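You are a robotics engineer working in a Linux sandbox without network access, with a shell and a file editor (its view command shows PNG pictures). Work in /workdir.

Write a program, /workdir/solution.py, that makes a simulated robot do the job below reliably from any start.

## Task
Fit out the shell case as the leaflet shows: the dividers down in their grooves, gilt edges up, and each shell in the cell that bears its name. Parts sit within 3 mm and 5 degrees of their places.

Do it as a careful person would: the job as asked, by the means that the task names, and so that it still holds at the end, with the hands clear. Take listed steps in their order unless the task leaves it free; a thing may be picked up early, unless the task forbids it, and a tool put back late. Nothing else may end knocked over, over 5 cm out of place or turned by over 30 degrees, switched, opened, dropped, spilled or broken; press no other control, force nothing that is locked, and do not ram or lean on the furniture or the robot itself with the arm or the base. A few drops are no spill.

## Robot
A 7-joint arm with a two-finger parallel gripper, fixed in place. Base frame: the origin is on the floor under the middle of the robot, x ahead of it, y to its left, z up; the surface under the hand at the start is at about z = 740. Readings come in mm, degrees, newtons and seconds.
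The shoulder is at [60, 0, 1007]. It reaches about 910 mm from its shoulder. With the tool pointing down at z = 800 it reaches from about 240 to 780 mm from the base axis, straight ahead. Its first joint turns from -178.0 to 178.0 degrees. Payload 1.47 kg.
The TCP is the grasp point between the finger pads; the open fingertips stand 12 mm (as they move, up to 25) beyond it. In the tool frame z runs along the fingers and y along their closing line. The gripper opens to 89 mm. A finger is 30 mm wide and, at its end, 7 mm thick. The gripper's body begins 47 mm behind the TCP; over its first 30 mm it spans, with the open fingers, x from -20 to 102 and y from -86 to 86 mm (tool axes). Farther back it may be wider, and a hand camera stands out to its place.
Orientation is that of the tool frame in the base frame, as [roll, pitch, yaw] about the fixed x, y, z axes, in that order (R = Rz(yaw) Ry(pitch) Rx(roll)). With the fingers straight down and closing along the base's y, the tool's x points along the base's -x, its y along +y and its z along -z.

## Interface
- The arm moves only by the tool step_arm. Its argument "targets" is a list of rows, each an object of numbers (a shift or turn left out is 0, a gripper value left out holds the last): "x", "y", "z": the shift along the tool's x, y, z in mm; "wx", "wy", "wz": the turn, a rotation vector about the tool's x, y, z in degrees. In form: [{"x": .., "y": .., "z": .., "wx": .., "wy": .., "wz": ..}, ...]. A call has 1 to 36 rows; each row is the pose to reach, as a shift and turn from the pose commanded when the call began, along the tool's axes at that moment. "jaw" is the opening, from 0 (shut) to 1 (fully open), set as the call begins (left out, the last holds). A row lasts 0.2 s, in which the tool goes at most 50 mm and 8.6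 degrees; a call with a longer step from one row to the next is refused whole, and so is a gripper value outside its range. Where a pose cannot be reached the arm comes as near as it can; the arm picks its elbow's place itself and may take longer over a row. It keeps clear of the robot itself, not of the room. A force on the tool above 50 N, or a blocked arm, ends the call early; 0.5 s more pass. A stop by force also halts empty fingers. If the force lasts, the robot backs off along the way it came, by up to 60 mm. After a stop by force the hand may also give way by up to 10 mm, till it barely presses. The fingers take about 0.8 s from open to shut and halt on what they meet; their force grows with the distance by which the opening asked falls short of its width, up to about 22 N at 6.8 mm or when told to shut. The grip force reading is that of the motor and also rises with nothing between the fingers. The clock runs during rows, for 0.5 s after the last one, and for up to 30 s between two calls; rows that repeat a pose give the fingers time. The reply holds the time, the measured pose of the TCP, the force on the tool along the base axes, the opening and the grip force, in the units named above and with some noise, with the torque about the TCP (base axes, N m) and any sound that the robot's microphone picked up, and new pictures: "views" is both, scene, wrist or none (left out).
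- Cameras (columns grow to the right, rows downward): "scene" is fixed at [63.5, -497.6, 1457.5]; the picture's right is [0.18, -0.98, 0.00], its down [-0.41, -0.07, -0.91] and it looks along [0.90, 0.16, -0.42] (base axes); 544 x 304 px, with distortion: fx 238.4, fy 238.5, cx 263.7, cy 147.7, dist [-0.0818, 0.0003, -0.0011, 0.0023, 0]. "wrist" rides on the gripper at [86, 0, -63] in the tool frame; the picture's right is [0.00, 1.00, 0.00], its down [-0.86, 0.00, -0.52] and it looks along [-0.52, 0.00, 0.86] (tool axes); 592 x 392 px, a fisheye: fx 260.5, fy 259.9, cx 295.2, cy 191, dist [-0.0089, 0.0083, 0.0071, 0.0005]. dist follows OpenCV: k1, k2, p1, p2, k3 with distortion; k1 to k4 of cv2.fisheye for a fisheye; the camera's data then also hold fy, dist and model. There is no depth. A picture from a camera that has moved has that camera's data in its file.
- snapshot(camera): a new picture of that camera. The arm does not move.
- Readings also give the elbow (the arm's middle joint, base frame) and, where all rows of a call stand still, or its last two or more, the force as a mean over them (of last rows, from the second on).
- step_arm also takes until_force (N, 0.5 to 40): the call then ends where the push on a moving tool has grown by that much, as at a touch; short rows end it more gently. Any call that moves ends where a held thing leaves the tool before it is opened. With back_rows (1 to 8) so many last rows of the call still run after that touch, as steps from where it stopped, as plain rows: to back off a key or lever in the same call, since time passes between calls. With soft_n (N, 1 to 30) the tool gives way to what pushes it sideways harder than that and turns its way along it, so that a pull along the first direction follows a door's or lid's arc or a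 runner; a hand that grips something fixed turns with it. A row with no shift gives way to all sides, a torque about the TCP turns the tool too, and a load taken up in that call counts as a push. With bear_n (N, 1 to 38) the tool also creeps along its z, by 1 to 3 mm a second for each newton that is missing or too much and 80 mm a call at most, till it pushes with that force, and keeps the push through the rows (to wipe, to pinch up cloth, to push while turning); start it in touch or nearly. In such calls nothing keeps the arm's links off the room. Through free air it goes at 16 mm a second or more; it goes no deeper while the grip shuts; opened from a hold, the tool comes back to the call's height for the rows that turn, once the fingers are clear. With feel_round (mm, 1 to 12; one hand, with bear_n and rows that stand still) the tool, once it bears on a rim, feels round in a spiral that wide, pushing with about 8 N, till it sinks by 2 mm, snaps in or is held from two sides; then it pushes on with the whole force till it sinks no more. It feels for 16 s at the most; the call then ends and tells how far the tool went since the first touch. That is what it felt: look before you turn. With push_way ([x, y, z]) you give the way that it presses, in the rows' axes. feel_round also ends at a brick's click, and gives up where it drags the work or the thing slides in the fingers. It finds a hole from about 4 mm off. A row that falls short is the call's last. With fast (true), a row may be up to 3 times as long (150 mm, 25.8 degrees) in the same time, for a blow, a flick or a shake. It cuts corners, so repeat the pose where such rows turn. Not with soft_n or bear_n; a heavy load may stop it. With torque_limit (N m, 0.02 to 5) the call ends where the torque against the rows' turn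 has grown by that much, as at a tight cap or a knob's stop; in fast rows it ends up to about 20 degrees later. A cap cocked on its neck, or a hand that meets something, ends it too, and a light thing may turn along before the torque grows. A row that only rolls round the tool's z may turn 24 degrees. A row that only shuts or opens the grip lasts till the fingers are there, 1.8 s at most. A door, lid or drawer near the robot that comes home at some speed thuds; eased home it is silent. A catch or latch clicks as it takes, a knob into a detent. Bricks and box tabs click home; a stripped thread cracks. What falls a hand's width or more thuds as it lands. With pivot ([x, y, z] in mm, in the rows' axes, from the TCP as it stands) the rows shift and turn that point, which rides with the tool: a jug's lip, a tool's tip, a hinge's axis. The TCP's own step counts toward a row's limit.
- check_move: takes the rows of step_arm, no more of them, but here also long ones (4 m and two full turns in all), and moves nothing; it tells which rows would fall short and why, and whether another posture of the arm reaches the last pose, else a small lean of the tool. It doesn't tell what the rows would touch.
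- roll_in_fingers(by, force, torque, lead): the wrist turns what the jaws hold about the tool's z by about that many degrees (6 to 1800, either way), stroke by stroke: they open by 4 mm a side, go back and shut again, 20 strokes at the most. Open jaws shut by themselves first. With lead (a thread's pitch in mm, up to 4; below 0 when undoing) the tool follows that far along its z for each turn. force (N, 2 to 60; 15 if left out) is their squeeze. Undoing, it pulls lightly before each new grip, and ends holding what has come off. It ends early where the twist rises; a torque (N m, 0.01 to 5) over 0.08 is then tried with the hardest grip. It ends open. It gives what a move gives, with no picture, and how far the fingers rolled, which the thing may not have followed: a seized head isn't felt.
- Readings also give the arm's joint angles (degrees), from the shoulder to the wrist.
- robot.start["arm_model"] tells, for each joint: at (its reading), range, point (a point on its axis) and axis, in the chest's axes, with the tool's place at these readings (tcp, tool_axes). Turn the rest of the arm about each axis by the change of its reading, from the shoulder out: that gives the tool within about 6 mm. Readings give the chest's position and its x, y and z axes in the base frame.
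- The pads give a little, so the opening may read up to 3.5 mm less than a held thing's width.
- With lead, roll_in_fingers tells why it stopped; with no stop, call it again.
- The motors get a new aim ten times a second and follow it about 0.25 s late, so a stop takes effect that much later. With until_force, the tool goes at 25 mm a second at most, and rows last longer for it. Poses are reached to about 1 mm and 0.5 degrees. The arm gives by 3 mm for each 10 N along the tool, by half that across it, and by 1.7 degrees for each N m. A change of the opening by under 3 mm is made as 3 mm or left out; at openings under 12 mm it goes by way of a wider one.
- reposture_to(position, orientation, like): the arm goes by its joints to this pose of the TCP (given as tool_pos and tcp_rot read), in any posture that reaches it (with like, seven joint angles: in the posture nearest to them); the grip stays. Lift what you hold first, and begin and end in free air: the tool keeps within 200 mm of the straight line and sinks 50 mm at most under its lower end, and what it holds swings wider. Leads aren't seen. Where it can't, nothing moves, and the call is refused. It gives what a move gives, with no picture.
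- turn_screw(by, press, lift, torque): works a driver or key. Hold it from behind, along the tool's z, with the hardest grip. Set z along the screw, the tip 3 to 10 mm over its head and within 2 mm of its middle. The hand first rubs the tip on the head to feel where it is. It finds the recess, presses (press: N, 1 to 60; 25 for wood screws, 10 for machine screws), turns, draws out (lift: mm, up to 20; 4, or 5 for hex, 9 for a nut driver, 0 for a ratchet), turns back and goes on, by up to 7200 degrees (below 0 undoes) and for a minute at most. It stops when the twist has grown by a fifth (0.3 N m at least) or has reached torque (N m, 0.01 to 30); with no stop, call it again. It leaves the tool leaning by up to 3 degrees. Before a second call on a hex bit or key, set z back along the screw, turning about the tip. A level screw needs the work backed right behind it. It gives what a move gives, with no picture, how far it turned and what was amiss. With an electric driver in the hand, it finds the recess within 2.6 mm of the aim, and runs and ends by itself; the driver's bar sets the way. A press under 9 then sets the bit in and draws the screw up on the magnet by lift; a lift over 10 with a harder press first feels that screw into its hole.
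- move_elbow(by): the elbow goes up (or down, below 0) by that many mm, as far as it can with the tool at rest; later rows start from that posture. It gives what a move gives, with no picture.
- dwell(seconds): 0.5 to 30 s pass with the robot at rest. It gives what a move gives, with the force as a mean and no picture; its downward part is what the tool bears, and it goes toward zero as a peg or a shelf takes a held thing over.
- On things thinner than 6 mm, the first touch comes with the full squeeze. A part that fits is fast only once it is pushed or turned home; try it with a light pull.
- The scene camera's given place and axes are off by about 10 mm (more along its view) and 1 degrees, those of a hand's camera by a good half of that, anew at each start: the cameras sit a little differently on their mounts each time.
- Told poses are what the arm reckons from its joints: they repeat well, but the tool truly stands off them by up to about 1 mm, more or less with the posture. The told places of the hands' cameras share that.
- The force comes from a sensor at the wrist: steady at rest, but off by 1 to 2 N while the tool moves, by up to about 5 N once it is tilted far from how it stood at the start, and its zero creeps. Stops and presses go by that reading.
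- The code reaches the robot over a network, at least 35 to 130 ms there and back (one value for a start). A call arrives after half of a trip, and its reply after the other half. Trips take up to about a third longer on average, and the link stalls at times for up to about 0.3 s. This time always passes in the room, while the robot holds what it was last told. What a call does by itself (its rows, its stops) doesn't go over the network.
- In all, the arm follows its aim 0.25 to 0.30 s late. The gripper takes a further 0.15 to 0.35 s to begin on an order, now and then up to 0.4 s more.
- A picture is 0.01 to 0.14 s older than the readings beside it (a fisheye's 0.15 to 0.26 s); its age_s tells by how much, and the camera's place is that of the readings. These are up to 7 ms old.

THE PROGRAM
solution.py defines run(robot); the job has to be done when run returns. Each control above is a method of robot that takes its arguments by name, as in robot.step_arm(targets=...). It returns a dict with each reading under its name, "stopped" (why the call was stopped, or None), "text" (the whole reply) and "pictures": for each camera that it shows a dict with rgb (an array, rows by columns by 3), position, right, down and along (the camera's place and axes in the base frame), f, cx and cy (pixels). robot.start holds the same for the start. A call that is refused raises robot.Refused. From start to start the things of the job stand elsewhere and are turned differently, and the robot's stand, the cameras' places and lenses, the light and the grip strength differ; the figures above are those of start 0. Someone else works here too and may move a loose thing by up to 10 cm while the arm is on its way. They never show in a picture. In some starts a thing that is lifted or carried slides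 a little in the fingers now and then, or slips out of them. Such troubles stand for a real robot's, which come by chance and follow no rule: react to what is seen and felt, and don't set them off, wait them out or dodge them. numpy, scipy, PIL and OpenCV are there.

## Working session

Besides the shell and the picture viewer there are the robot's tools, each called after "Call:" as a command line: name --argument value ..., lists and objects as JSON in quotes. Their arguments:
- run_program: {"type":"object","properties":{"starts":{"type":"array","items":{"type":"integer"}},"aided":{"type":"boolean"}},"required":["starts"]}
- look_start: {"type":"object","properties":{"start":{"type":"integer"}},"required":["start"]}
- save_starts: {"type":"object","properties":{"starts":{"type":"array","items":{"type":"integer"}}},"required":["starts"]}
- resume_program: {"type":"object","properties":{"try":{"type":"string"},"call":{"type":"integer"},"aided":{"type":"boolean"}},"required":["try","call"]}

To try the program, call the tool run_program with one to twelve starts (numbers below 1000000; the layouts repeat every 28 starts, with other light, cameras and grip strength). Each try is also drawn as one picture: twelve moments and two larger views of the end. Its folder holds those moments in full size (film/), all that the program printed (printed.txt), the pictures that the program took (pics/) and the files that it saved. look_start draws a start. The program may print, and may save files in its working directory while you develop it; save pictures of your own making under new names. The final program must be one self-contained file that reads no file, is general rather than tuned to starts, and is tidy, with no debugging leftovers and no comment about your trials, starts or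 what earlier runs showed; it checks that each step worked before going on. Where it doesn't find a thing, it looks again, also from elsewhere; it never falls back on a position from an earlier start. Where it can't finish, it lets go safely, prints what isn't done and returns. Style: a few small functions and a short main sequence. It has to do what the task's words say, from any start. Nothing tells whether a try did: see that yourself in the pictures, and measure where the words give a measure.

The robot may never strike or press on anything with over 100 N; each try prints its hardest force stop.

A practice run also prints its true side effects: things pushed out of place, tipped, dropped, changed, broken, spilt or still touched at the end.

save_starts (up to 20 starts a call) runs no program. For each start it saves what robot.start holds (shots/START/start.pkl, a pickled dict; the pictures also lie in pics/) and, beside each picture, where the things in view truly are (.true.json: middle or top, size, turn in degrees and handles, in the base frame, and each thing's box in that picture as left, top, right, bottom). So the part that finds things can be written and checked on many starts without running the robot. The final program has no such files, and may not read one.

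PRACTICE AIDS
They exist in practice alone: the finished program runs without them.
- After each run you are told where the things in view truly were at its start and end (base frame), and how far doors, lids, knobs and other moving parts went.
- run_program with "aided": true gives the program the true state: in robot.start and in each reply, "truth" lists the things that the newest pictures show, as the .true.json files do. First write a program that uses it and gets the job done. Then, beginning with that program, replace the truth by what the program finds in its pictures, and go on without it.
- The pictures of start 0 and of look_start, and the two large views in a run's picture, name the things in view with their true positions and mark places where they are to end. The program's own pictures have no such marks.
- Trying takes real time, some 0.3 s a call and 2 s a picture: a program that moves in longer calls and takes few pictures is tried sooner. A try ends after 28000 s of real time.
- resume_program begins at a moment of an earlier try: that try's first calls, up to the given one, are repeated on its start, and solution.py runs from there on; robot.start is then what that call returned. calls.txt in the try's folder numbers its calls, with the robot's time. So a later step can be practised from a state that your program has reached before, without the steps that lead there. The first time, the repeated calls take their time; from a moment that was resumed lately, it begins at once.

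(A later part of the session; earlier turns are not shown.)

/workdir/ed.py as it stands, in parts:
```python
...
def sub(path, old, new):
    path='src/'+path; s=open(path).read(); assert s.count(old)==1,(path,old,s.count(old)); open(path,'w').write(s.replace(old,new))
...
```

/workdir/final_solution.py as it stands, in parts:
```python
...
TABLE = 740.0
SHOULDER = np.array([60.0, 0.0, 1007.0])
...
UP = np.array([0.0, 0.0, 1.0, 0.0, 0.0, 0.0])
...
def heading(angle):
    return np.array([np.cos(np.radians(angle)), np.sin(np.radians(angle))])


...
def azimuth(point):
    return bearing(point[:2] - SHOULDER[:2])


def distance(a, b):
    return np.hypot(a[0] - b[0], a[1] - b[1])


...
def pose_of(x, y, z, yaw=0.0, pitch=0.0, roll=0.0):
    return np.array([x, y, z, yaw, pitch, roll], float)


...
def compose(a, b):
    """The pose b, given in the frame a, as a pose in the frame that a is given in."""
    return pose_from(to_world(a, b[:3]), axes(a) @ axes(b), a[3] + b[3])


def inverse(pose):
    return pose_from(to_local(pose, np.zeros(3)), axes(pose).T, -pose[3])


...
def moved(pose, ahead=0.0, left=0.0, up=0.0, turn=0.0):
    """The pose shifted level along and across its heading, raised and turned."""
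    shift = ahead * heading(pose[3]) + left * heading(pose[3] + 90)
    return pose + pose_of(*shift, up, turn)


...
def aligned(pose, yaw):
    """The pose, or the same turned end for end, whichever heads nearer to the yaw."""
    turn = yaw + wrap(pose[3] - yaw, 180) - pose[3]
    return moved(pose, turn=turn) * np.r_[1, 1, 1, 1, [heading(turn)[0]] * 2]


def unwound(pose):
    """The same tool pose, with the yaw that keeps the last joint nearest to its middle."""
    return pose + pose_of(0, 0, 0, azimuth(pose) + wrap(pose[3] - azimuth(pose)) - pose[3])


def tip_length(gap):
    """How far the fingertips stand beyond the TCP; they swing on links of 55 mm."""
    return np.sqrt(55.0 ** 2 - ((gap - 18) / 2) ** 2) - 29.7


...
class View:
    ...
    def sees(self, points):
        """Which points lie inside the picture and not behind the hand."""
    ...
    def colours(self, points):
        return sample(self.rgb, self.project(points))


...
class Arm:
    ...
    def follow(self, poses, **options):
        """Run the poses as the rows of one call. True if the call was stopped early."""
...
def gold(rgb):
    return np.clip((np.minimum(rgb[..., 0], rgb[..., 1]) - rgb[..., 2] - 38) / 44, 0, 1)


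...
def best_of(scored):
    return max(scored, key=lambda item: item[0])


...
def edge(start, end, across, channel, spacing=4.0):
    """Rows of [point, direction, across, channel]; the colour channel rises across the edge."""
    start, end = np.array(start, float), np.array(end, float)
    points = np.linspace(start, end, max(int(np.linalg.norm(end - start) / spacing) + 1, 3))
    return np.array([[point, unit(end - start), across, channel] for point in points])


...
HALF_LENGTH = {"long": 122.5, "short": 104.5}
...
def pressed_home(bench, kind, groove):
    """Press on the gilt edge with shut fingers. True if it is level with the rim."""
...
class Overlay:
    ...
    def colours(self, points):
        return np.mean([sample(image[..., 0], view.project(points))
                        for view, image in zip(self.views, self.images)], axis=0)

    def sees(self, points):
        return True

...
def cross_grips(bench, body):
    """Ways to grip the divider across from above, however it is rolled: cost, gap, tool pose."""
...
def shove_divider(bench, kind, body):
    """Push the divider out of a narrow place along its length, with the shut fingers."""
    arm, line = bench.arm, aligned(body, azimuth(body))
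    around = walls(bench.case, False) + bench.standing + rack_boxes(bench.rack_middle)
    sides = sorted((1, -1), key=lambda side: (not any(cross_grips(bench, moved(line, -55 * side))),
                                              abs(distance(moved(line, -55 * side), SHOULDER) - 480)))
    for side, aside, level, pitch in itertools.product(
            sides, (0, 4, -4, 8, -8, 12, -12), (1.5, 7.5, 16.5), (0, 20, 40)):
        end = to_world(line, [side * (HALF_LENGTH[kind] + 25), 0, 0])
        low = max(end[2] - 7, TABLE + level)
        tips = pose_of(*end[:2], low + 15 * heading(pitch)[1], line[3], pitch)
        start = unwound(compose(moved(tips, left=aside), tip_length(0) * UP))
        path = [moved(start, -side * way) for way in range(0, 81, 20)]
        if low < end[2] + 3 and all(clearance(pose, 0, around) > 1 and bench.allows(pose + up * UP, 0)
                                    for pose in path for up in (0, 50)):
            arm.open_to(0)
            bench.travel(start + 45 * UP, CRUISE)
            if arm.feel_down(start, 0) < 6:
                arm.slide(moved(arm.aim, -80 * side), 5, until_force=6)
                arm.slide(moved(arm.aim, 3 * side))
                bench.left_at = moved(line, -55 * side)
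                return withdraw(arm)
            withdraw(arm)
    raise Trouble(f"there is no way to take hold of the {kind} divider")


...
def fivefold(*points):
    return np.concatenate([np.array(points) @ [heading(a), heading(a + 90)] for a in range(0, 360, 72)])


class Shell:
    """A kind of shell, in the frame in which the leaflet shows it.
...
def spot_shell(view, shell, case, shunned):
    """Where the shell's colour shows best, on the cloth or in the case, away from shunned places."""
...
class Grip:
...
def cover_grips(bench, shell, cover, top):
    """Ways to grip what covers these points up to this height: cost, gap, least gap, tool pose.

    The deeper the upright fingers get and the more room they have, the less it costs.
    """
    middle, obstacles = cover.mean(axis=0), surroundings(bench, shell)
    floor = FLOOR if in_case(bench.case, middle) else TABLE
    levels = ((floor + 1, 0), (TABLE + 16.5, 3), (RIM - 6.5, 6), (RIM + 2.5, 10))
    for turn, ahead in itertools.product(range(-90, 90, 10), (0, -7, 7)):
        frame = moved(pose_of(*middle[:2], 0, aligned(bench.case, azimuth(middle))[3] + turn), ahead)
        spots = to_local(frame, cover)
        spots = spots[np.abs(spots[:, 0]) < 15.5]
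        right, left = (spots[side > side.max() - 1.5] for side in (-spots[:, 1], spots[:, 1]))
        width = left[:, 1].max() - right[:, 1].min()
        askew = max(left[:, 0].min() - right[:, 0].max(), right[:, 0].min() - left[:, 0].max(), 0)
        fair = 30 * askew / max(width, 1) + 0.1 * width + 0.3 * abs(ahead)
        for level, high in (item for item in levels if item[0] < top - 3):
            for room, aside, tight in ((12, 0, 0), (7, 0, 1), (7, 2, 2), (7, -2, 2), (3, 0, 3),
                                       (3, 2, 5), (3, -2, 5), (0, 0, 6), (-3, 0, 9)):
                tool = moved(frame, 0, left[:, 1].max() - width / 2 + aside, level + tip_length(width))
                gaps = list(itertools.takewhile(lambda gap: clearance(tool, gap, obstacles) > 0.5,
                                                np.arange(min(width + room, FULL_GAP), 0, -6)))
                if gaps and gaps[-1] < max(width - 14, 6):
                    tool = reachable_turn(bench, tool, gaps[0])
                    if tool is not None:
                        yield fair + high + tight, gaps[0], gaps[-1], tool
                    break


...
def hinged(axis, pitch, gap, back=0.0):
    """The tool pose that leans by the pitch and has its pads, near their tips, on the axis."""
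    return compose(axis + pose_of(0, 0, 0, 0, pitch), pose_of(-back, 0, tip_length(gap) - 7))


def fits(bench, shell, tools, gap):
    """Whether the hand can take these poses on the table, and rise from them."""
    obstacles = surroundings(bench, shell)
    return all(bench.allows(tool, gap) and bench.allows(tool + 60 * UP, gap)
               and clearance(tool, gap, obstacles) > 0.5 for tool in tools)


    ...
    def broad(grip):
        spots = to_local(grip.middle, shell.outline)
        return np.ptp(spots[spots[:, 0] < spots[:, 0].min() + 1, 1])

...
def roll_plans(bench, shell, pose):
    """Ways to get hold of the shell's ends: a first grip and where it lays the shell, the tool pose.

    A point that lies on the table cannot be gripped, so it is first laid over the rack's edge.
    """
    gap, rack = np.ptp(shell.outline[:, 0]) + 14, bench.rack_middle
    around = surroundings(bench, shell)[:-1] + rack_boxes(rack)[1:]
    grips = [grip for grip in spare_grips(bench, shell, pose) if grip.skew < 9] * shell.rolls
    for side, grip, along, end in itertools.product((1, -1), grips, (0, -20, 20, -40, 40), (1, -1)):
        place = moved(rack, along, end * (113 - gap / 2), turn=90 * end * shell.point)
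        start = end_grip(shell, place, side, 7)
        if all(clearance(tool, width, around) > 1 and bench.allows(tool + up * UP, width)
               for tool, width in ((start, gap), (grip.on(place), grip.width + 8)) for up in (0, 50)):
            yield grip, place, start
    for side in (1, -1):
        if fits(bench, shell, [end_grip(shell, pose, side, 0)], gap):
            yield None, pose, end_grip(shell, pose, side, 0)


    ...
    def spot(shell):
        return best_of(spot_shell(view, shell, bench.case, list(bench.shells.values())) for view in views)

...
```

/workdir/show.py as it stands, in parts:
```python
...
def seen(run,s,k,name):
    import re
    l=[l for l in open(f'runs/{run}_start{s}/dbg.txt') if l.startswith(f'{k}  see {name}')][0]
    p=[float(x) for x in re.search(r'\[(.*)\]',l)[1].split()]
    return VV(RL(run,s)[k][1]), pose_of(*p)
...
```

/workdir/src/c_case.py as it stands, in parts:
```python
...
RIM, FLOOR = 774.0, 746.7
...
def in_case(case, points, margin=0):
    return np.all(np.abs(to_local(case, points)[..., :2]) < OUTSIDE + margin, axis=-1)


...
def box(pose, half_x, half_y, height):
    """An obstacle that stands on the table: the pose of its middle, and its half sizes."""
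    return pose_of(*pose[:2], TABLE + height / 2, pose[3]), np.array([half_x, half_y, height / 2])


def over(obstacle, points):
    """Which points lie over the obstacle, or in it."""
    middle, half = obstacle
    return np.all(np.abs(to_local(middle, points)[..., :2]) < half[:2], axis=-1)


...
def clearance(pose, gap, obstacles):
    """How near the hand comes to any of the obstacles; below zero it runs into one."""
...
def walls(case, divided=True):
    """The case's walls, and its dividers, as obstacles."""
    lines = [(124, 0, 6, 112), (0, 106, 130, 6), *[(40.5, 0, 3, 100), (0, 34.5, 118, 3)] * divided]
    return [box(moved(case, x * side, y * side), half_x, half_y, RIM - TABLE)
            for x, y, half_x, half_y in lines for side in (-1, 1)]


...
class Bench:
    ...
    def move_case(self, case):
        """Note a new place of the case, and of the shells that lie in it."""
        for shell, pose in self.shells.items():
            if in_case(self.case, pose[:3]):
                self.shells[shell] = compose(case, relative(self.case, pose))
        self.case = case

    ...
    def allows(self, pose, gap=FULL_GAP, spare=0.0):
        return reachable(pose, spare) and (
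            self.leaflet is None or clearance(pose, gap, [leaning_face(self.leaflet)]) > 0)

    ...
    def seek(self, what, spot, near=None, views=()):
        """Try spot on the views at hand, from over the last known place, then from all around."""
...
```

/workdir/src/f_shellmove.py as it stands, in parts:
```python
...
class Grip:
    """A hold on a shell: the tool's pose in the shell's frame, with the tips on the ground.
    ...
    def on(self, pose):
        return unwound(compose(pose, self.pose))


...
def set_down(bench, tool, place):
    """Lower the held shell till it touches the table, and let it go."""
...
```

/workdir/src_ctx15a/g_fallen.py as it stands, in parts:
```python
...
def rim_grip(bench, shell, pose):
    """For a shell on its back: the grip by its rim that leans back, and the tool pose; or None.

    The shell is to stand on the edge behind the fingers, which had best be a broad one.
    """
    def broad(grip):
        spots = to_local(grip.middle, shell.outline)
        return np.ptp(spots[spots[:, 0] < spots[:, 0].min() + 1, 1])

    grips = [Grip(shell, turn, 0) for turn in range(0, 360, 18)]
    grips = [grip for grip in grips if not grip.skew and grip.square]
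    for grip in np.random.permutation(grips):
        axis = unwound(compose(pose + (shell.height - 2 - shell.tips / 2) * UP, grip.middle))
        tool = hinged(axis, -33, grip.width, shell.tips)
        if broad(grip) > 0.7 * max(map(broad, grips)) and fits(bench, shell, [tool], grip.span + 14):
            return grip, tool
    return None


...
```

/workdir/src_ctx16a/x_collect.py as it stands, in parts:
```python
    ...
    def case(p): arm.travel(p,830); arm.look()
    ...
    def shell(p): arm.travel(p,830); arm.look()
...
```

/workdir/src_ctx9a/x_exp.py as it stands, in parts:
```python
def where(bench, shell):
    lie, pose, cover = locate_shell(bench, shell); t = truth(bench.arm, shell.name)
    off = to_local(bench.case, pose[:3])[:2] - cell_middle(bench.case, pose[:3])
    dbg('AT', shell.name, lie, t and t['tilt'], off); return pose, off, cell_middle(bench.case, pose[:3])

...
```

```bash
cd /workdir && awk 'length>100{print FNR": "$0}' final_solution.py; which black autopep8 yapf ruff pycodestyle flake8
```

```text
118:     """Whether the arm takes this tool pose, elbow up and clear of its limits, with some to spare."""
640:         for turn, height, ahead, left in ((-120, 900, -10, 0), (-120, 835, -25, 0), (0, 835, -25, 0),
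682:         bench.move_case(aligned(bench.seek("the case", spot_case, bench.case, [view]), bench.case[3]))
760:     wrong = np.where(np.searchsorted(bounds, line[:, 0]) % 2, gold(colours) < 0.1, gold(colours) > 0.5)
766:     score, rough = search(view, divider_pattern(kind), near, (30, 12), 1.5, np.arange(-3, 3.1, 0.75))
815:         if bench.allows(pose) and bench.allows(pose + 60 * UP) and clearance(pose, 14, obstacles) > 2:
913:     """Let the divider that stands on its edge settle between the fingers, and grip it from there."""
1006:             self.images.append(np.float32(np.dstack([body, wooden, wooden + 3 * gilt - 0.5 * clear])))
1017:         x, across = np.meshgrid(np.linspace(-1, 1, 99) * HALF_LENGTH[kind], np.linspace(-0.9, 0.9, 7))
1022:             faces += [(np.dstack([x, 3 * side + 0 * x, 14 * across]), [0, 28 * side, 0], 1, notched),
1023:                       (np.dstack([x, 3 * across, 14 * side + 0 * x]), [0, 0, 6 * side], 1 + (side > 0), 1)]
1033:                 for points, normal, channel, weight in (face for face in faces if sight @ face[1] > 0):
1037:             ground = TABLE + np.max([2 * part[1][2] * over(part, line) for part in self.rack], axis=0)
1075:         around = walls(bench.case, False) + bench.standing + rails + [plate] * (not over(plate, spot))
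1077:         for level in [max(spot[2] - 7, TABLE)] + [RIM + 2] * int(spot[2] < RIM < spot[2] + height / 2 - 6):
1078:             tips = pose_of(*spot[:2], level + 15 * heading(pitch)[1], aligned(body, azimuth(spot))[3], pitch)
1091:                                               abs(distance(moved(line, -55 * side), SHOULDER) - 480)))
1099:         if low < end[2] + 3 and all(clearance(pose, 0, around) > 1 and bench.allows(pose + up * UP, 0)
1123:         if all(bench.allows(pose, 52, spare) and clearance(pose, 52, around) > 2 + spare for pose in way):
1193:     """Get the divider that left the hand to stand upright again; gives the pose of its gilt edge."""
1220:         if gold(view.colours(line)[view.sees(line)]).mean() > 0.5 and pressed_home(bench, kind, groove):
1254:     return np.concatenate([np.array(points) @ [heading(a), heading(a + 90)] for a in range(0, 360, 72)])
1271:         self.outline = np.c_[tuple(np.interp(steps, along, ring[:, i]) for i in (0, 1)) + (0 * steps,)]
1315:         (-23.7, 3), (-21, 8.5), (-15.3, 12.7), (-7, 15.3), (2, 15), (13.3, 12), (19.3, 8), (23.8, 2)),
1316:         2, [(-19.3, 5.3), (8.5, 9), (8.4, 0), (-15.2, 6.7), (13.8, 7.1), (-1.9, 6.5), (-7.9, -1.9)]),
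1317:     Shell("starfish", (0, 0), (155, 42, 32), 14, 2.5, fivefold((27.5, 0), (21.3, 4), (10.2, 7.4), (10.4, 19)),
1318:           5, [(-13.9, 11.6), (14.1, 0.4), (4.5, -8.1), (-12.4, 5.8), (8.2, -1.9), (-0.7, 8.1), (8.8, -16.4)]),
1322:         (-31.5, 1), (-30.3, 3.3), (-26.5, 5.3), (-23.5, 9.3), (-20.5, 10.3), (18, 3.5), (31.5, 0.7))),
1328:         (-25.8, 1), (-24.3, 3.7), (-16.7, 8), (-3.5, 10.5), (8, 11), (15.7, 9), (18.5, 5), (25.8, 0.5))),
1387:     """Where the shell's colour shows best, on the cloth or in the case, away from shunned places."""
1420:     """The points that the shell covers as seen from above, however it lies; none if it is absent."""
1503:     others = [box(pose, *np.abs(other.outline[:, :2]).max(axis=0) + 1, pose[2] - TABLE + other.height)
1613:         if (all(distance(spot, pose) > 80 for pose in taken) and not in_case(bench.case, spot[:3], 70)
1656:         goal, twist = moved(pose, *off[:2] * (1 + 1.2 / max(shift, 2))), twist + np.clip(twist / 2, -2, 2)
1709:         frame = moved(pose_of(*middle[:2], 0, aligned(bench.case, azimuth(middle))[3] + turn), ahead)
1719:                 tool = moved(frame, 0, left[:, 1].max() - width / 2 + aside, level + tip_length(width))
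1773:     """Push the shell toward the middle of its cell, with the back of a finger that starts at a wall."""
1804:     grips = [grip for grip in (Grip(shell, turn, 0) for turn in range(0, 360, 18)) if grip.width < 50]
1853:     grips = [Grip(shell, turn, 0) for turn in range(0, 360, 360 if shell.name == "starfish" else 18)]
1858:         if broad(grip) > 0.7 * max(map(broad, grips)) and fits(bench, shell, [tool], grip.span + 14):
1901:     arm.follow([hinged(axis, pitch, width, back * (55 - pitch) / 70) for pitch in np.linspace(55, -15, 11)[1:]])
1907:     set_down(bench, hinged(axis - 8 * UP, 55, width, back), np.r_[moved(axis, -8)[:2], TABLE, axis[3:]])
1928:     return unwound(compose(frame, pose_of(-2 if lean else 5, -side * length / 2, tip_length(length))))
1932:     """Ways to get hold of the shell's ends: a first grip and where it lays the shell, the tool pose.
1943:                for tool, width in ((start, gap), (grip.on(place), grip.width + 8)) for up in (0, 50)):
1988:         return best_of(spot_shell(view, shell, bench.case, list(bench.shells.values())) for view in views)
2046:             poses = [moved(seen.pose, turn=72 * arm) for arm in range(shell.turns if shell.wide else 1)]which: no black in (/usr/local/sbin:/usr/local/bin:/usr/sbin:/usr/bin:/sbin:/bin)
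which: no autopep8 in (/usr/local/sbin:/usr/local/bin:/usr/sbin:/usr/bin:/sbin:/bin)
which: no yapf in (/usr/local/sbin:/usr/local/bin:/usr/sbin:/usr/bin:/sbin:/bin)
which: no ruff in (/usr/local/sbin:/usr/local/bin:/usr/sbin:/usr/bin:/sbin:/bin)
which: no pycodestyle in (/usr/local/sbin:/usr/local/bin:/usr/sbin:/usr/bin:/sbin:/bin)
which: no flake8 in (/usr/local/sbin:/usr/local/bin:/usr/sbin:/usr/bin:/sbin:/bin)
```

```bash
cd /workdir && cp -r src src_ctx17_start && python - <<'E'
from ed import *
A,B,C,D,S,E,F,G,H='a_core.py b_fit.py c_case.py d_div.py d_stray.py e_shellsee.py f_shellmove.py g_fallen.py h_place.py'.split()
sub(A,'"""Whether the arm takes this tool pose, elbow up and clear of its limits, with some to spare."""','"""Whether the arm takes this tool pose, elbow up, with so much to spare to its limits."""')
sub(C,'''        for turn, height, ahead, left in ((-120, 900, -10, 0), (-120, 835, -25, 0), (0, 835, -25, 0),
                                          (0, 880, -25, -140), (0, 920, 0, 0), (0, 880, -25, 140),
                                          (120, 900, -10, 0), (120, 835, -25, 0)):
''','''        for turn, height, ahead, left in (
                (-120, 900, -10, 0), (-120, 835, -25, 0), (0, 835, -25, 0), (0, 880, -25, -140),
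                (0, 920, 0, 0), (0, 880, -25, 140), (120, 900, -10, 0), (120, 835, -25, 0)):
''')
sub(C,'''        bench.move_case(aligned(bench.seek("the case", spot_case, bench.case, [view]), bench.case[3]))
''','''        rough = bench.seek("the case", spot_case, bench.case, [view])
        bench.move_case(aligned(rough, bench.case[3]))
''')
sub(D,'''    wrong = np.where(np.searchsorted(bounds, line[:, 0]) % 2, gold(colours) < 0.1, gold(colours) > 0.5)
''','''    gilt = gold(colours)
    wrong = np.where(np.searchsorted(bounds, line[:, 0]) % 2, gilt < 0.1, gilt > 0.5)
''')
sub(D,'''near, (30, 12), 1.5, np.arange(-3, 3.1, 0.75))''','''near, (30, 12), 1.5, np.linspace(-3, 3, 9))''')
sub(D,'''        if bench.allows(pose) and bench.allows(pose + 60 * UP) and clearance(pose, 14, obstacles) > 2:
''','''        if (bench.allows(pose) and bench.allows(pose + 60 * UP)
                and clearance(pose, 14, obstacles) > 2):
''')
sub(D,'"""Let the divider that stands on its edge settle between the fingers, and grip it from there."""','"""Let the divider that stands on its edge settle between the fingers, and grip it deeper."""')
sub(S,'''            self.images.append(np.float32(np.dstack([body, wooden, wooden + 3 * gilt - 0.5 * clear])))
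''','''            layers = [body, wooden, wooden + 3 * gilt - 0.5 * clear]
            self.images.append(np.float32(np.dstack(layers)))
''')
sub(S,'''        x, across = np.meshgrid(np.linspace(-1, 1, 99) * HALF_LENGTH[kind], np.linspace(-0.9, 0.9, 7))
''','''        x, across = np.meshgrid(np.linspace(-1, 1, 99) * HALF_LENGTH[kind],
                                np.linspace(-0.9, 0.9, 7))
''')
sub(S,'''            faces += [(np.dstack([x, 3 * side + 0 * x, 14 * across]), [0, 28 * side, 0], 1, notched),
                      (np.dstack([x, 3 * across, 14 * side + 0 * x]), [0, 0, 6 * side], 1 + (side > 0), 1)]
''','''            broad = np.dstack([x, 3 * side + 0 * x, 14 * across])
            narrow = np.dstack([x, 3 * across, 14 * side + 0 * x])
            faces += [(broad, [0, 28 * side, 0], 1, notched),
                      (narrow, [0, 0, 6 * side], 1 + (side > 0), 1)]
''')
sub(S,'''                for points, normal, channel, weight in (face for face in faces if sight @ face[1] > 0):
''','''                facing = [face for face in faces if sight @ face[1] > 0]
                for points, normal, channel, weight in facing:
''')
sub(S,'''            ground = TABLE + np.max([2 * part[1][2] * over(part, line) for part in self.rack], axis=0)
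''','''            heights = [2 * part[1][2] * over(part, line) for part in self.rack]
            ground = TABLE + np.max(heights, axis=0)
''')
sub(S,'''        around = walls(bench.case, False) + bench.standing + rails + [plate] * (not over(plate, spot))
        gaps = width + room, width, 6 if spot[2] < RIM else width
        for level in [max(spot[2] - 7, TABLE)] + [RIM + 2] * int(spot[2] < RIM < spot[2] + height / 2 - 6):
            tips = pose_of(*spot[:2], level + 15 * heading(pitch)[1], aligned(body, azimuth(spot))[3], pitch)
''','''        around = walls(bench.case, False) + bench.standing + rails
        around += [plate] * (not over(plate, spot))
        gaps = width + room, width, 6 if spot[2] < RIM else width
        juts_out, yaw = spot[2] < RIM < spot[2] + height / 2 - 6, aligned(body, azimuth(spot))[3]
        for level in [max(spot[2] - 7, TABLE)] + [RIM + 2] * int(juts_out):
            tips = pose_of(*spot[:2], level + 15 * heading(pitch)[1], yaw, pitch)
''')
sub(S,'''    sides = sorted((1, -1), key=lambda side: (not any(cross_grips(bench, moved(line, -55 * side))),
                                              abs(distance(moved(line, -55 * side), SHOULDER) - 480)))
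''','''    goals = {side: moved(line, -55 * side) for side in (1, -1)}
    sides = sorted(goals, key=lambda side: (not any(cross_grips(bench, goals[side])),
                                            abs(distance(goals[side], SHOULDER) - 480)))
''')
sub(S,"bench.left_at = moved(line, -55 * side)","bench.left_at = goals[side]")
sub(S,'''        if low < end[2] + 3 and all(clearance(pose, 0, around) > 1 and bench.allows(pose + up * UP, 0)
                                    for pose in path for up in (0, 50)):
''','''        if low < end[2] + 3 and all(
                clearance(pose, 0, around) > 1 and bench.allows(pose + up * UP, 0)
                for pose in path for up in (0, 50)):
''')
sub(S,'''        if all(bench.allows(pose, 52, spare) and clearance(pose, 52, around) > 2 + spare for pose in way):
''','''        if all(bench.allows(pose, 52, spare) and clearance(pose, 52, around) > 2 + spare
               for pose in way):
''')
sub(S,'"""Get the divider that left the hand to stand upright again; gives the pose of its gilt edge."""','"""Stand the divider that left the hand upright again; gives the pose of its gilt edge."""')
sub(S,'''        if gold(view.colours(line)[view.sees(line)]).mean() > 0.5 and pressed_home(bench, kind, groove):
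''','''        in_groove = gold(view.colours(line)[view.sees(line)]).mean() > 0.5
        if in_groove and pressed_home(bench, kind, groove):
''')
sub(E,'''    return np.concatenate([np.array(points) @ [heading(a), heading(a + 90)] for a in range(0, 360, 72)])
''','''    return np.concatenate([np.array(points) @ [heading(turn), heading(turn + 90)]
                           for turn in range(0, 360, 72)])
''')
sub(E,'''        self.outline = np.c_[tuple(np.interp(steps, along, ring[:, i]) for i in (0, 1)) + (0 * steps,)]
''','''        self.outline = np.column_stack([np.interp(steps, along, ring[:, 0]),
                                        np.interp(steps, along, ring[:, 1]), 0 * steps])
''')
sub(E,'''        (-23.7, 3), (-21, 8.5), (-15.3, 12.7), (-7, 15.3), (2, 15), (13.3, 12), (19.3, 8), (23.8, 2)),
        2, [(-19.3, 5.3), (8.5, 9), (8.4, 0), (-15.2, 6.7), (13.8, 7.1), (-1.9, 6.5), (-7.9, -1.9)]),
    Shell("starfish", (0, 0), (155, 42, 32), 14, 2.5, fivefold((27.5, 0), (21.3, 4), (10.2, 7.4), (10.4, 19)),
          5, [(-13.9, 11.6), (14.1, 0.4), (4.5, -8.1), (-12.4, 5.8), (8.2, -1.9), (-0.7, 8.1), (8.8, -16.4)]),
''','''        (-23.7, 3), (-21, 8.5), (-15.3, 12.7), (-7, 15.3), (2, 15), (13.3, 12), (19.3, 8),
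        (23.8, 2)), 2, [
        (-19.3, 5.3), (8.5, 9), (8.4, 0), (-15.2, 6.7), (13.8, 7.1), (-1.9, 6.5), (-7.9, -1.9)]),
    Shell("starfish", (0, 0), (155, 42, 32), 14, 2.5, fivefold(
        (27.5, 0), (21.3, 4), (10.2, 7.4), (10.4, 19)), 5, [
        (-13.9, 11.6), (14.1, 0.4), (4.5, -8.1), (-12.4, 5.8), (8.2, -1.9), (-0.7, 8.1),
        (8.8, -16.4)]),
''')
sub(E,'''        (-31.5, 1), (-30.3, 3.3), (-26.5, 5.3), (-23.5, 9.3), (-20.5, 10.3), (18, 3.5), (31.5, 0.7))),
''','''        (-31.5, 1), (-30.3, 3.3), (-26.5, 5.3), (-23.5, 9.3), (-20.5, 10.3), (18, 3.5),
        (31.5, 0.7))),
''')
sub(E,'''        (-25.8, 1), (-24.3, 3.7), (-16.7, 8), (-3.5, 10.5), (8, 11), (15.7, 9), (18.5, 5), (25.8, 0.5))),
''','''        (-25.8, 1), (-24.3, 3.7), (-16.7, 8), (-3.5, 10.5), (8, 11), (15.7, 9), (18.5, 5),
        (25.8, 0.5))),
''')
sub(E,'''"""Where the shell's colour shows best, on the cloth or in the case, away from shunned places."""''','''"""Where the shell's colour shows best, on the cloth or in the case, but for shunned places."""''')
sub(E,'"""The points that the shell covers as seen from above, however it lies; none if it is absent."""','"""The points that the shell covers as seen from above, however it lies; or none."""')
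sub(F,'''    others = [box(pose, *np.abs(other.outline[:, :2]).max(axis=0) + 1, pose[2] - TABLE + other.height)
''','''    others = [box(pose, *np.abs(other.outline[:, :2]).max(axis=0) + 1,
                  pose[2] - TABLE + other.height)
''')
sub(F,'''        if (all(distance(spot, pose) > 80 for pose in taken) and not in_case(bench.case, spot[:3], 70)
''','''        if (all(distance(spot, pose) > 80 for pose in taken)
                and not in_case(bench.case, spot[:3], 70)
''')
sub(F,'''        goal, twist = moved(pose, *off[:2] * (1 + 1.2 / max(shift, 2))), twist + np.clip(twist / 2, -2, 2)
''','''        goal = moved(pose, *off[:2] * (1 + 1.2 / max(shift, 2)))
        twist += np.clip(twist / 2, -2, 2)
''')
sub(G,'''    for turn, ahead in itertools.product(range(-90, 90, 10), (0, -7, 7)):
        frame = moved(pose_of(*middle[:2], 0, aligned(bench.case, azimuth(middle))[3] + turn), ahead)
''','''    yaw = aligned(bench.case, azimuth(middle))[3]
    for turn, ahead in itertools.product(range(-90, 90, 10), (0, -7, 7)):
        frame = moved(pose_of(*middle[:2], 0, yaw + turn), ahead)
''')
sub(G,'''        width = left[:, 1].max() - right[:, 1].min()
''','''        width = left[:, 1].max() - right[:, 1].min()
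        midway = left[:, 1].max() - width / 2
''')
sub(G,'''moved(frame, 0, left[:, 1].max() - width / 2 + aside, level''','''moved(frame, 0, midway + aside, level''')
sub(G,'"""Push the shell toward the middle of its cell, with the back of a finger that starts at a wall."""','"""Push the shell from a wall toward the middle of its cell, with the back of a finger."""')
sub(G,'''    grips = [grip for grip in (Grip(shell, turn, 0) for turn in range(0, 360, 18)) if grip.width < 50]
    ways = [(compose(moved(middle, turn=turn), inverse(grip.middle)), turn)
            for turn in (55, -55) for grip in grips]
''','''    grips = [Grip(shell, turn, 0) for turn in range(0, 360, 18)]
    ways = [(compose(moved(middle, turn=turn), inverse(grip.middle)), turn)
            for turn in (55, -55) for grip in grips if grip.width < 50]
''')
sub(G,'''    grips = [Grip(shell, turn, 0) for turn in range(0, 360, 360 if shell.name == "starfish" else 18)]
''','''    turns = [0] if shell.name == "starfish" else range(0, 360, 18)
    grips = [Grip(shell, turn, 0) for turn in turns]
''')
sub(G,'''        if broad(grip) > 0.7 * max(map(broad, grips)) and fits(bench, shell, [tool], grip.span + 14):
''','''        steady = broad(grip) > 0.7 * max(map(broad, grips))
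        if steady and fits(bench, shell, [tool], grip.span + 14):
''')
sub(G,'''    arm.follow([hinged(axis, pitch, width, back * (55 - pitch) / 70) for pitch in np.linspace(55, -15, 11)[1:]])
''','''    arm.follow([hinged(axis, 55 - swing, width, back * swing / 70) for swing in range(7, 71, 7)])
''')
sub(G,'''    set_down(bench, hinged(axis - 8 * UP, 55, width, back), np.r_[moved(axis, -8)[:2], TABLE, axis[3:]])
''','''    place = np.r_[moved(axis, -8)[:2], TABLE, axis[3:]]
    set_down(bench, hinged(axis - 8 * UP, 55, width, back), place)
''')
sub(G,'''    return unwound(compose(frame, pose_of(-2 if lean else 5, -side * length / 2, tip_length(length))))
''','''    tool = pose_of(-2 if lean else 5, -side * length / 2, tip_length(length))
    return unwound(compose(frame, tool))
''')
sub(G,'''"""Ways to get hold of the shell's ends: a first grip and where it lays the shell, the tool pose.''','''"""Ways to get hold of the shell's ends: a first grip, where it lays the shell, the tool pose.''')
sub(G,'''        if all(clearance(tool, width, around) > 1 and bench.allows(tool + up * UP, width)
               for tool, width in ((start, gap), (grip.on(place), grip.width + 8)) for up in (0, 50)):
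''','''        hands = (start, gap), (grip.on(place), grip.width + 8)
        if all(clearance(tool, width, around) > 1 and bench.allows(tool + up * UP, width)
               for tool, width in hands for up in (0, 50)):
''')
sub(H,'''        return best_of(spot_shell(view, shell, bench.case, list(bench.shells.values())) for view in views)
''','''        taken = list(bench.shells.values())
        return best_of(spot_shell(view, shell, bench.case, taken) for view in views)
''')
sub(H,'''            poses = [moved(seen.pose, turn=72 * arm) for arm in range(shell.turns if shell.wide else 1)]
''','''            arms = range(shell.turns if shell.wide else 1)
            poses = [moved(seen.pose, turn=72 * arm) for arm in arms]
''')
E
python final.py final_solution.py; awk 'length>100{print FNR": "$0}' final_solution.py
python - <<'E'
import importlib.util, glob, numpy as np, re
def load(d):
    t=''.join(open(f).read() for f in sorted(glob.glob(d+'/[a-w]_*.py')))
    g={}; exec(t,g); return g
a,b=load('src_ctx17_start'),load('src')
for s,t in zip(a['SHELLS'],b['SHELLS']):
    print(s.name, np.allclose(s.outline,t.outline), np.allclose(s.inward,t.inward), s.marks.shape==t.marks.shape and np.allclose(s.marks,t.marks), s.turns==t.turns, s.contrast==t.contrast)
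E
```

```text
unused variable everywhere points
unused variable sees points
undefined set()
2177 lines; over 100: 0 max 100
longest functions [(34, 'fit'), (33, 'settle'), (33, 'lift_out'), (30, 'fit_divider'), (29, 'cover_grips'), (28, 'turn_over'), (28, 'draw_shell'), (27, 'view_shell')]
scallop True True True True True
whelk True True True True True
cockle True True True True True
cowrie True True True True True
starfish True True True True True
moon snail True True True True True
turret True True True True True
urchin True True True True True
olive True True True True True
```

```bash
cd /workdir && cat src/x_shell.py res.py && python res.py src/x_shell.py 083_start385 455 "st['todo']='scallop'"; grep -n "^4[4-7][0-9] " runs/083_start385/dbg.txt | head -30
```

```text
def attempt(bench, step, *arguments, tries=3):
    for left in reversed(range(tries)):
        try:
            return step(bench, *arguments)
        except Exception as trouble:
            dbg('TROUBLE', trouble if isinstance(trouble, Trouble) else 'CRASH ' + traceback.format_exc())
            let_go(bench)
            if not left or 'does not stay' in str(trouble):
                raise Trouble(trouble) from None

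MOVES = 14
def run(robot):
    global PEEKING; PEEKING = True
    bench = Bench(robot); arm = bench.arm
    shell = next(s for s in SHELLS if s.name == STATE['todo'])
    try:
        attempt(bench, place_shell, shell, tries=4); ok = 'ok'
    except Trouble as e: ok = 'FAILED ' + str(e)
    t = truth(arm, shell.name)
    dbg('RESULT', shell.name, ok, t and (t['tilt'], relative(shell_place(bench.case, shell), pose_of(*t['centre'], t['yaw']))[:2], round(wrap(t['yaw'] - bench.case[3]))))
# res.py main run_dir call : like resume.sh, adding the olive's first sighting where the state lacks it
import sys,pickle,re,subprocess
from lib import *
main,d,call=sys.argv[1],sys.argv[2],int(sys.argv[3])
st=dict(pickle.load(open(f'runs/{d}/states.pkl','rb'))[call])
if not st.get('backs'):
    run,s=d[:3],int(d.split('start')[1]); L=RL(run,s); sh=SHELLS[-1]
    for l in open(f'runs/{d}/dbg.txt'):
        if re.match(r'(\d+)  see olive',l):
            k=int(l.split()[0]); v=VV(L[k][1]); near=pose_of(*[float(x) for x in re.findall(r'\[([^\]]*)\]',l)[-1].split()][:3])
            st['backs']={'olive':np.round(speckles(v,sh,measure_shell(v,sh,near,np.array(st['case'])).pose).astype(float),2).tolist()}; break
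for a in sys.argv[4:]: exec(a)
subprocess.run(['./build.sh',main]); open('solution.py','a').write(f'STATE = {st}\n')
78:440  see scallop [0.64, 0.95, 1.01] [391.9 -13.9 740.  208. ]
79:440 LIE scallop upright None
80:447   took scallop pitch 0 w 54.4 open 64.5 gap 54.4 ground -0.5 [-0.2, -0.5, 0.8]
81:453   laid drop 19.7 met 0.0 [-0.1, -0.2, -0.4] 54.4
82:460  see scallop [0.47, 0.92, 1.01] [620.5 247.2 746.7 538.1]
83:460 LIE scallop upright None
84:460 OFF scallop [-0.1  0.7] 3.2
85:464   draw turn 126 gap 41.9 52.9 h 5.7 [ 0.1 -0.2 -0.4] 41.9 0
86:466 LOST 786.7 draw_shell>come_free>withdraw [622.5 245.5 787.1 -60.7  -0.1   0.1] gap 43.2
87:471  see scallop [0.41, 0.88, 1.01] [621.3 241.6 746.7 533.9]
88:471 LIE scallop upright None
89:471 OFF scallop [ 7.4 -0.9] -1.8
90:475   draw turn 126 gap 36.9 52.9 h 7.8 [0.3 0.2 0.5] 36.8 0
91:476   unload -1.2 1.1
92:477   unload -0.8 0.8
```

Call:
resume_program --try "083_start385" --call 455

```text
start 385: the program ran to its end; ended at 798 s after 17 calls; force stops 0; side effects: none; picture: runs/084_start385/film.png
truly, at the start (base frame, mm): shell case middle [547.0, 320.0, 757.0], turned 175.0 degrees; long divider middle [529.0, 658.0, 760.0], turned 13.0 degrees; long divider middle [540.0, 611.0, 760.0], turned 13.0 degrees; short divider middle [551.0, 564.0, 760.0], turned 13.0 degrees; short divider middle [562.0, 517.0, 760.0], turned 13.0 degrees; small scallop shell middle [393.0, -13.0, 747.0], turned -152.0 degrees; small whelk shell middle [453.0, 145.0, 753.0], turned -85.0 degrees; small cockle shell middle [450.0, -103.0, 750.0], turned -169.0 degrees; small cowrie shell middle [599.0, -96.0, 750.0], turned -89.0 degrees; small red starfish middle [597.0, -16.0, 747.0], turned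 -109.0 degrees; small moon snail shell middle [705.0, -115.0, 750.0], turned 156.0 degrees; small turret shell middle [526.0, 87.0, 749.0], turned -16.0 degrees; small urchin shell middle [655.0, 132.0, 751.0], turned 112.0 degrees; small olive shell middle [346.0, 200.0, 750.0], turned 42.0 degrees; shell case leaflet middle [871.0, 173.0, 873.0], turned -93.0 degrees
truly, at the end (base frame, mm): shell case middle [547.0, 321.0, 757.0], turned 175.0 degrees; long divider middle [544.0, 287.0, 760.0], turned -5.0 degrees; long divider middle [550.0, 356.0, 760.0], turned -5.0 degrees; short divider middle [507.0, 325.0, 760.0], turned 85.0 degrees; short divider middle [587.0, 318.0, 760.0], turned 85.0 degrees; small scallop shell middle [621.0, 249.0, 753.0], turned 172.0 degrees; small whelk shell middle [453.0, 145.0, 753.0], turned -85.0 degrees; small cockle shell middle [460.0, 264.0, 756.0], turned 174.0 degrees; small cowrie shell middle [627.0, 317.0, 756.0], turned 176.0 degrees; small red starfish middle [548.0, 323.0, 753.0], turned 175.0 degrees; small moon snail shell middle [467.0, 333.0, 756.0], turned 174.0 degrees; small turret shell middle [635.0, 386.0, 755.0], turned 175.0 degrees; small urchin shell middle [553.0, 394.0, 757.0], turned 175.0 degrees; small olive shell middle [473.0, 402.0, 756.0], turned 175.0 degrees; shell case leaflet middle [871.0, 173.0, 873.0], turned -93.0 degrees; divider block middle [546.0, 588.0, 747.0], turned 13.0 degrees
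```

```bash
cd /workdir && cat runs/084_start385/dbg.txt; cut -c1-230 runs/084_start385/calls_log.txt
```

```text
5  see scallop [0.47, 0.91, 1.01] [620.5 247.3 746.7 538. ]
5 LIE scallop upright None
5 OFF scallop [-0.2  0.7] 3.2
9   draw turn 126 gap 41.9 52.9 h 5.2 [ 0.4 -0.1  0.1] 41.9 0
10   unload 1.5 2.8
11 LOST 788.1 place_shell>draw_shell>come_free [624.  245.3 773.7 -60.5   0.3   0.2] gap 42.2
17  see scallop [0.44, 0.97, 1.01] [619.8 247.5 746.7 531.8]
17 LIE scallop upright None
17 OFF scallop [0.6 0.5] -3.0
17 RESULT scallop ok None
1 764.8 place_shell>locate_shell>open_to [620.9, 247.3, 814.4, -95.1, -0.1, -0.1] e [0.0, 0.1, 0.1, 0.0] F [-0.2, -0.1, -0.4] [0.04, -0.02, -0.01] g 89.0 0.2 j [7, 39, 21, 90, -16, 54, 128] {'jaw': 1.0}  
2 765.7 look_down>look_from>travel [620.4, 246.9, 849.0, -95.1, -0.1, -0.2] e [-0.5, -0.3, -1.0, 0.0] F [-0.2, 0.0, -0.4] [0.01, -0.01, -0.01] g 89.0 0.0 j [7, 36, 21, 89, -14, 58, 128] {}  
3 769.7 look_down>look_from>travel [559.5, 221.6, 850.0, 24.1, 15.1, 0.1] e [-0.3, 0.1, 0.0, 0.2] F [0.5, -0.2, -0.1] [0.06, 0.08, 0.02] g 89.0 0.0 j [-22, 22, 46, 123, -30, 30, 21] {}  
4 770.6 look_down>look_from>travel [559.8, 222.2, 826.4, 23.9, 15.0, 0.1] e [-0.0, 0.7, -0.5, -0.0] F [0.4, -0.2, 0.0] [0.05, 0.07, 0.01] g 89.0 0.1 j [-18, 24, 42, 123, -34, 27, 24] {}  
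5 771.6 look_down>look_from>look [559.6, 221.8, 826.3, 23.9, 15.0, 0.1] e [-0.2, 0.1, -0.4, -0.0] F [0.3, -0.3, 0.0] [0.06, 0.06, 0.02] g 89.0 0.1 j [-18, 24, 42, 123, -34, 27, 24] {}  
6 774.2 place_shell>draw_shell>open_to [559.6, 221.9, 826.3, 23.9, 15.0, 0.1] e [-0.2, 0.2, -0.4, -0.0] F [0.4, -0.4, -0.1] [0.07, 0.07, 0.02] g 41.9 0.0 j [-18, 24, 42, 123, -34, 27, 24] {'jaw': 0.4703880765415901}  
7 777.6 place_shell>draw_shell>travel [623.0, 243.8, 813.8, -56.0, -0.0, -0.2] e [-0.0, -0.3, -0.2, -0.0] F [-0.1, -0.1, -0.4] [0.03, 0.01, -0.01] g 41.9 0.0 j [4, 40, 25, 90, -19, 55, 91] {}  
8 778.7 place_shell>draw_shell>travel [623.0, 243.3, 801.4, -56.0, 0.1, -0.2] e [-0.0, -0.8, 0.2, -0.0] F [-0.2, -0.1, -0.2] [0.02, -0.03, 0.0] g 41.9 0.1 j [4, 41, 24, 90, -20, 53, 91] {}  
9 783.5 attempt>place_shell>draw_shell [623.7, 244.3, 774.4, -56.0, 0.1, -0.1] e [0.7, 0.3, 2.8, -0.0] F [0.2, -0.2, -0.1] [0.05, 0.01, -0.01] g 41.9 0.0 j [5, 44, 23, 90, -20, 50, 92] {'until_force': 2.5} stopped in row 20: the f
10 786.8 attempt>place_shell>draw_shell [623.0, 244.4, 772.7, -60.6, 0.2, 0.4] e [0.4, -0.6, -1.7, 0.1] F [1.0, 0.8, 1.4] [0.06, -0.05, -0.01] g 45.4 2.8 j [6, 43, 22, 91, -20, 49, 96] {'bear_n': 3}  
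11 788.1 place_shell>draw_shell>come_free [624.0, 245.3, 773.7, -60.5, 0.3, 0.2] e [0.6, 0.7, 1.0, 0.1] F [0.2, 0.1, 2.6] [0.01, -0.03, 0.0] g 42.2 0.8 j [6, 44, 22, 91, -20, 50, 96] {} stopped in row 1: the held thing left the to
12 789.6 draw_shell>come_free>withdraw [623.4, 245.3, 814.7, -60.5, 0.2, 0.1] e [-0.0, 0.7, 0.7, 0.1] F [-0.2, -0.3, -0.4] [0.05, -0.02, 0.0] g 42.2 0.0 j [6, 40, 22, 90, -18, 54, 95] {}  
13 791.5 place_shell>locate_shell>open_to [623.5, 245.4, 814.6, -60.5, 0.2, 0.1] e [0.1, 0.6, 0.4, 0.1] F [0.0, -0.3, -0.5] [0.06, 0.0, 0.0] g 89.0 0.0 j [6, 40, 22, 90, -18, 54, 95] {'jaw': 1.0}  
14 792.3 look_down>look_from>travel [623.6, 244.7, 850.6, -60.5, 0.3, 0.1] e [0.2, -0.1, 0.6, 0.1] F [-0.1, -0.4, -0.5] [0.06, -0.01, -0.01] g 89.0 0.0 j [6, 36, 23, 88, -16, 58, 94] {}  
15 795.6 look_down>look_from>travel [560.0, 220.8, 850.7, 24.0, 14.8, -0.3] e [0.5, 0.5, 0.7, 0.2] F [0.5, -0.3, 0.1] [0.07, 0.1, 0.02] g 89.0 0.0 j [-17, 20, 41, 123, -26, 29, 19] {}  
16 796.4 look_down>look_from>travel [560.1, 221.0, 827.8, 23.9, 14.8, -0.2] e [0.6, 0.7, 0.9, 0.1] F [0.3, -0.4, 0.0] [0.08, 0.05, 0.02] g 89.0 0.0 j [-14, 23, 38, 123, -30, 27, 22] {}  
17 797.5 look_down>look_from>look [559.9, 220.9, 827.6, 23.9, 14.8, -0.3] e [0.2, 0.4, 0.4, 0.1] F [0.4, -0.5, -0.1] [0.08, 0.06, 0.02] g 89.0 0.0 j [-14, 23, 38, 123, -30, 27, 22] {}  
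```

```bash
cd /workdir && python final.py && cat summ.py | head -60; ls runs/083_start385; tail -5 runs/083_start385/printed.txt; head -3 runs/083_start385/calls.txt
```

```text
unused variable everywhere points
unused variable sees points
undefined set()
2177 lines; over 100: 0 max 100
longest functions [(34, 'fit'), (33, 'settle'), (33, 'lift_out'), (30, 'fit_divider'), (29, 'cover_grips'), (28, 'turn_over'), (28, 'draw_shell'), (27, 'view_shell')]
import sys,glob,re
for d in sorted(glob.glob(f'runs/{sys.argv[1]}_start*'),key=lambda d:int(d.split('start')[1])):
    L=open(d+'/dbg.txt').read().splitlines()
    last=open(d+'/calls_log.txt').read().splitlines()[-1].split()[:2]
    print('==',d[5:],last,'draws',sum(' draw ' in l for l in L),'lowers',sum(' lower ' in l for l in L),open(d+'/printed.txt').read().strip()[-200:])
    for l in L:
        if re.search('LOST|TILT|TROUBLE|NOTE',l) and not re.search('LOST.*(draw_shell|come_free)',l): print('   ',l.replace('the arm stopped on its way: stopped in row','st').replace('; the commanded pose is now the measured one','')[:150])
calls.txt
calls_log.txt
dbg.txt
film
film.png
log.pkl
pics
printed.txt
solution.py
states.pkl
The case is fitted out.
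1 0.8 s step_arm
2 5.5 s step_arm
3 6.7 s step_arm
```

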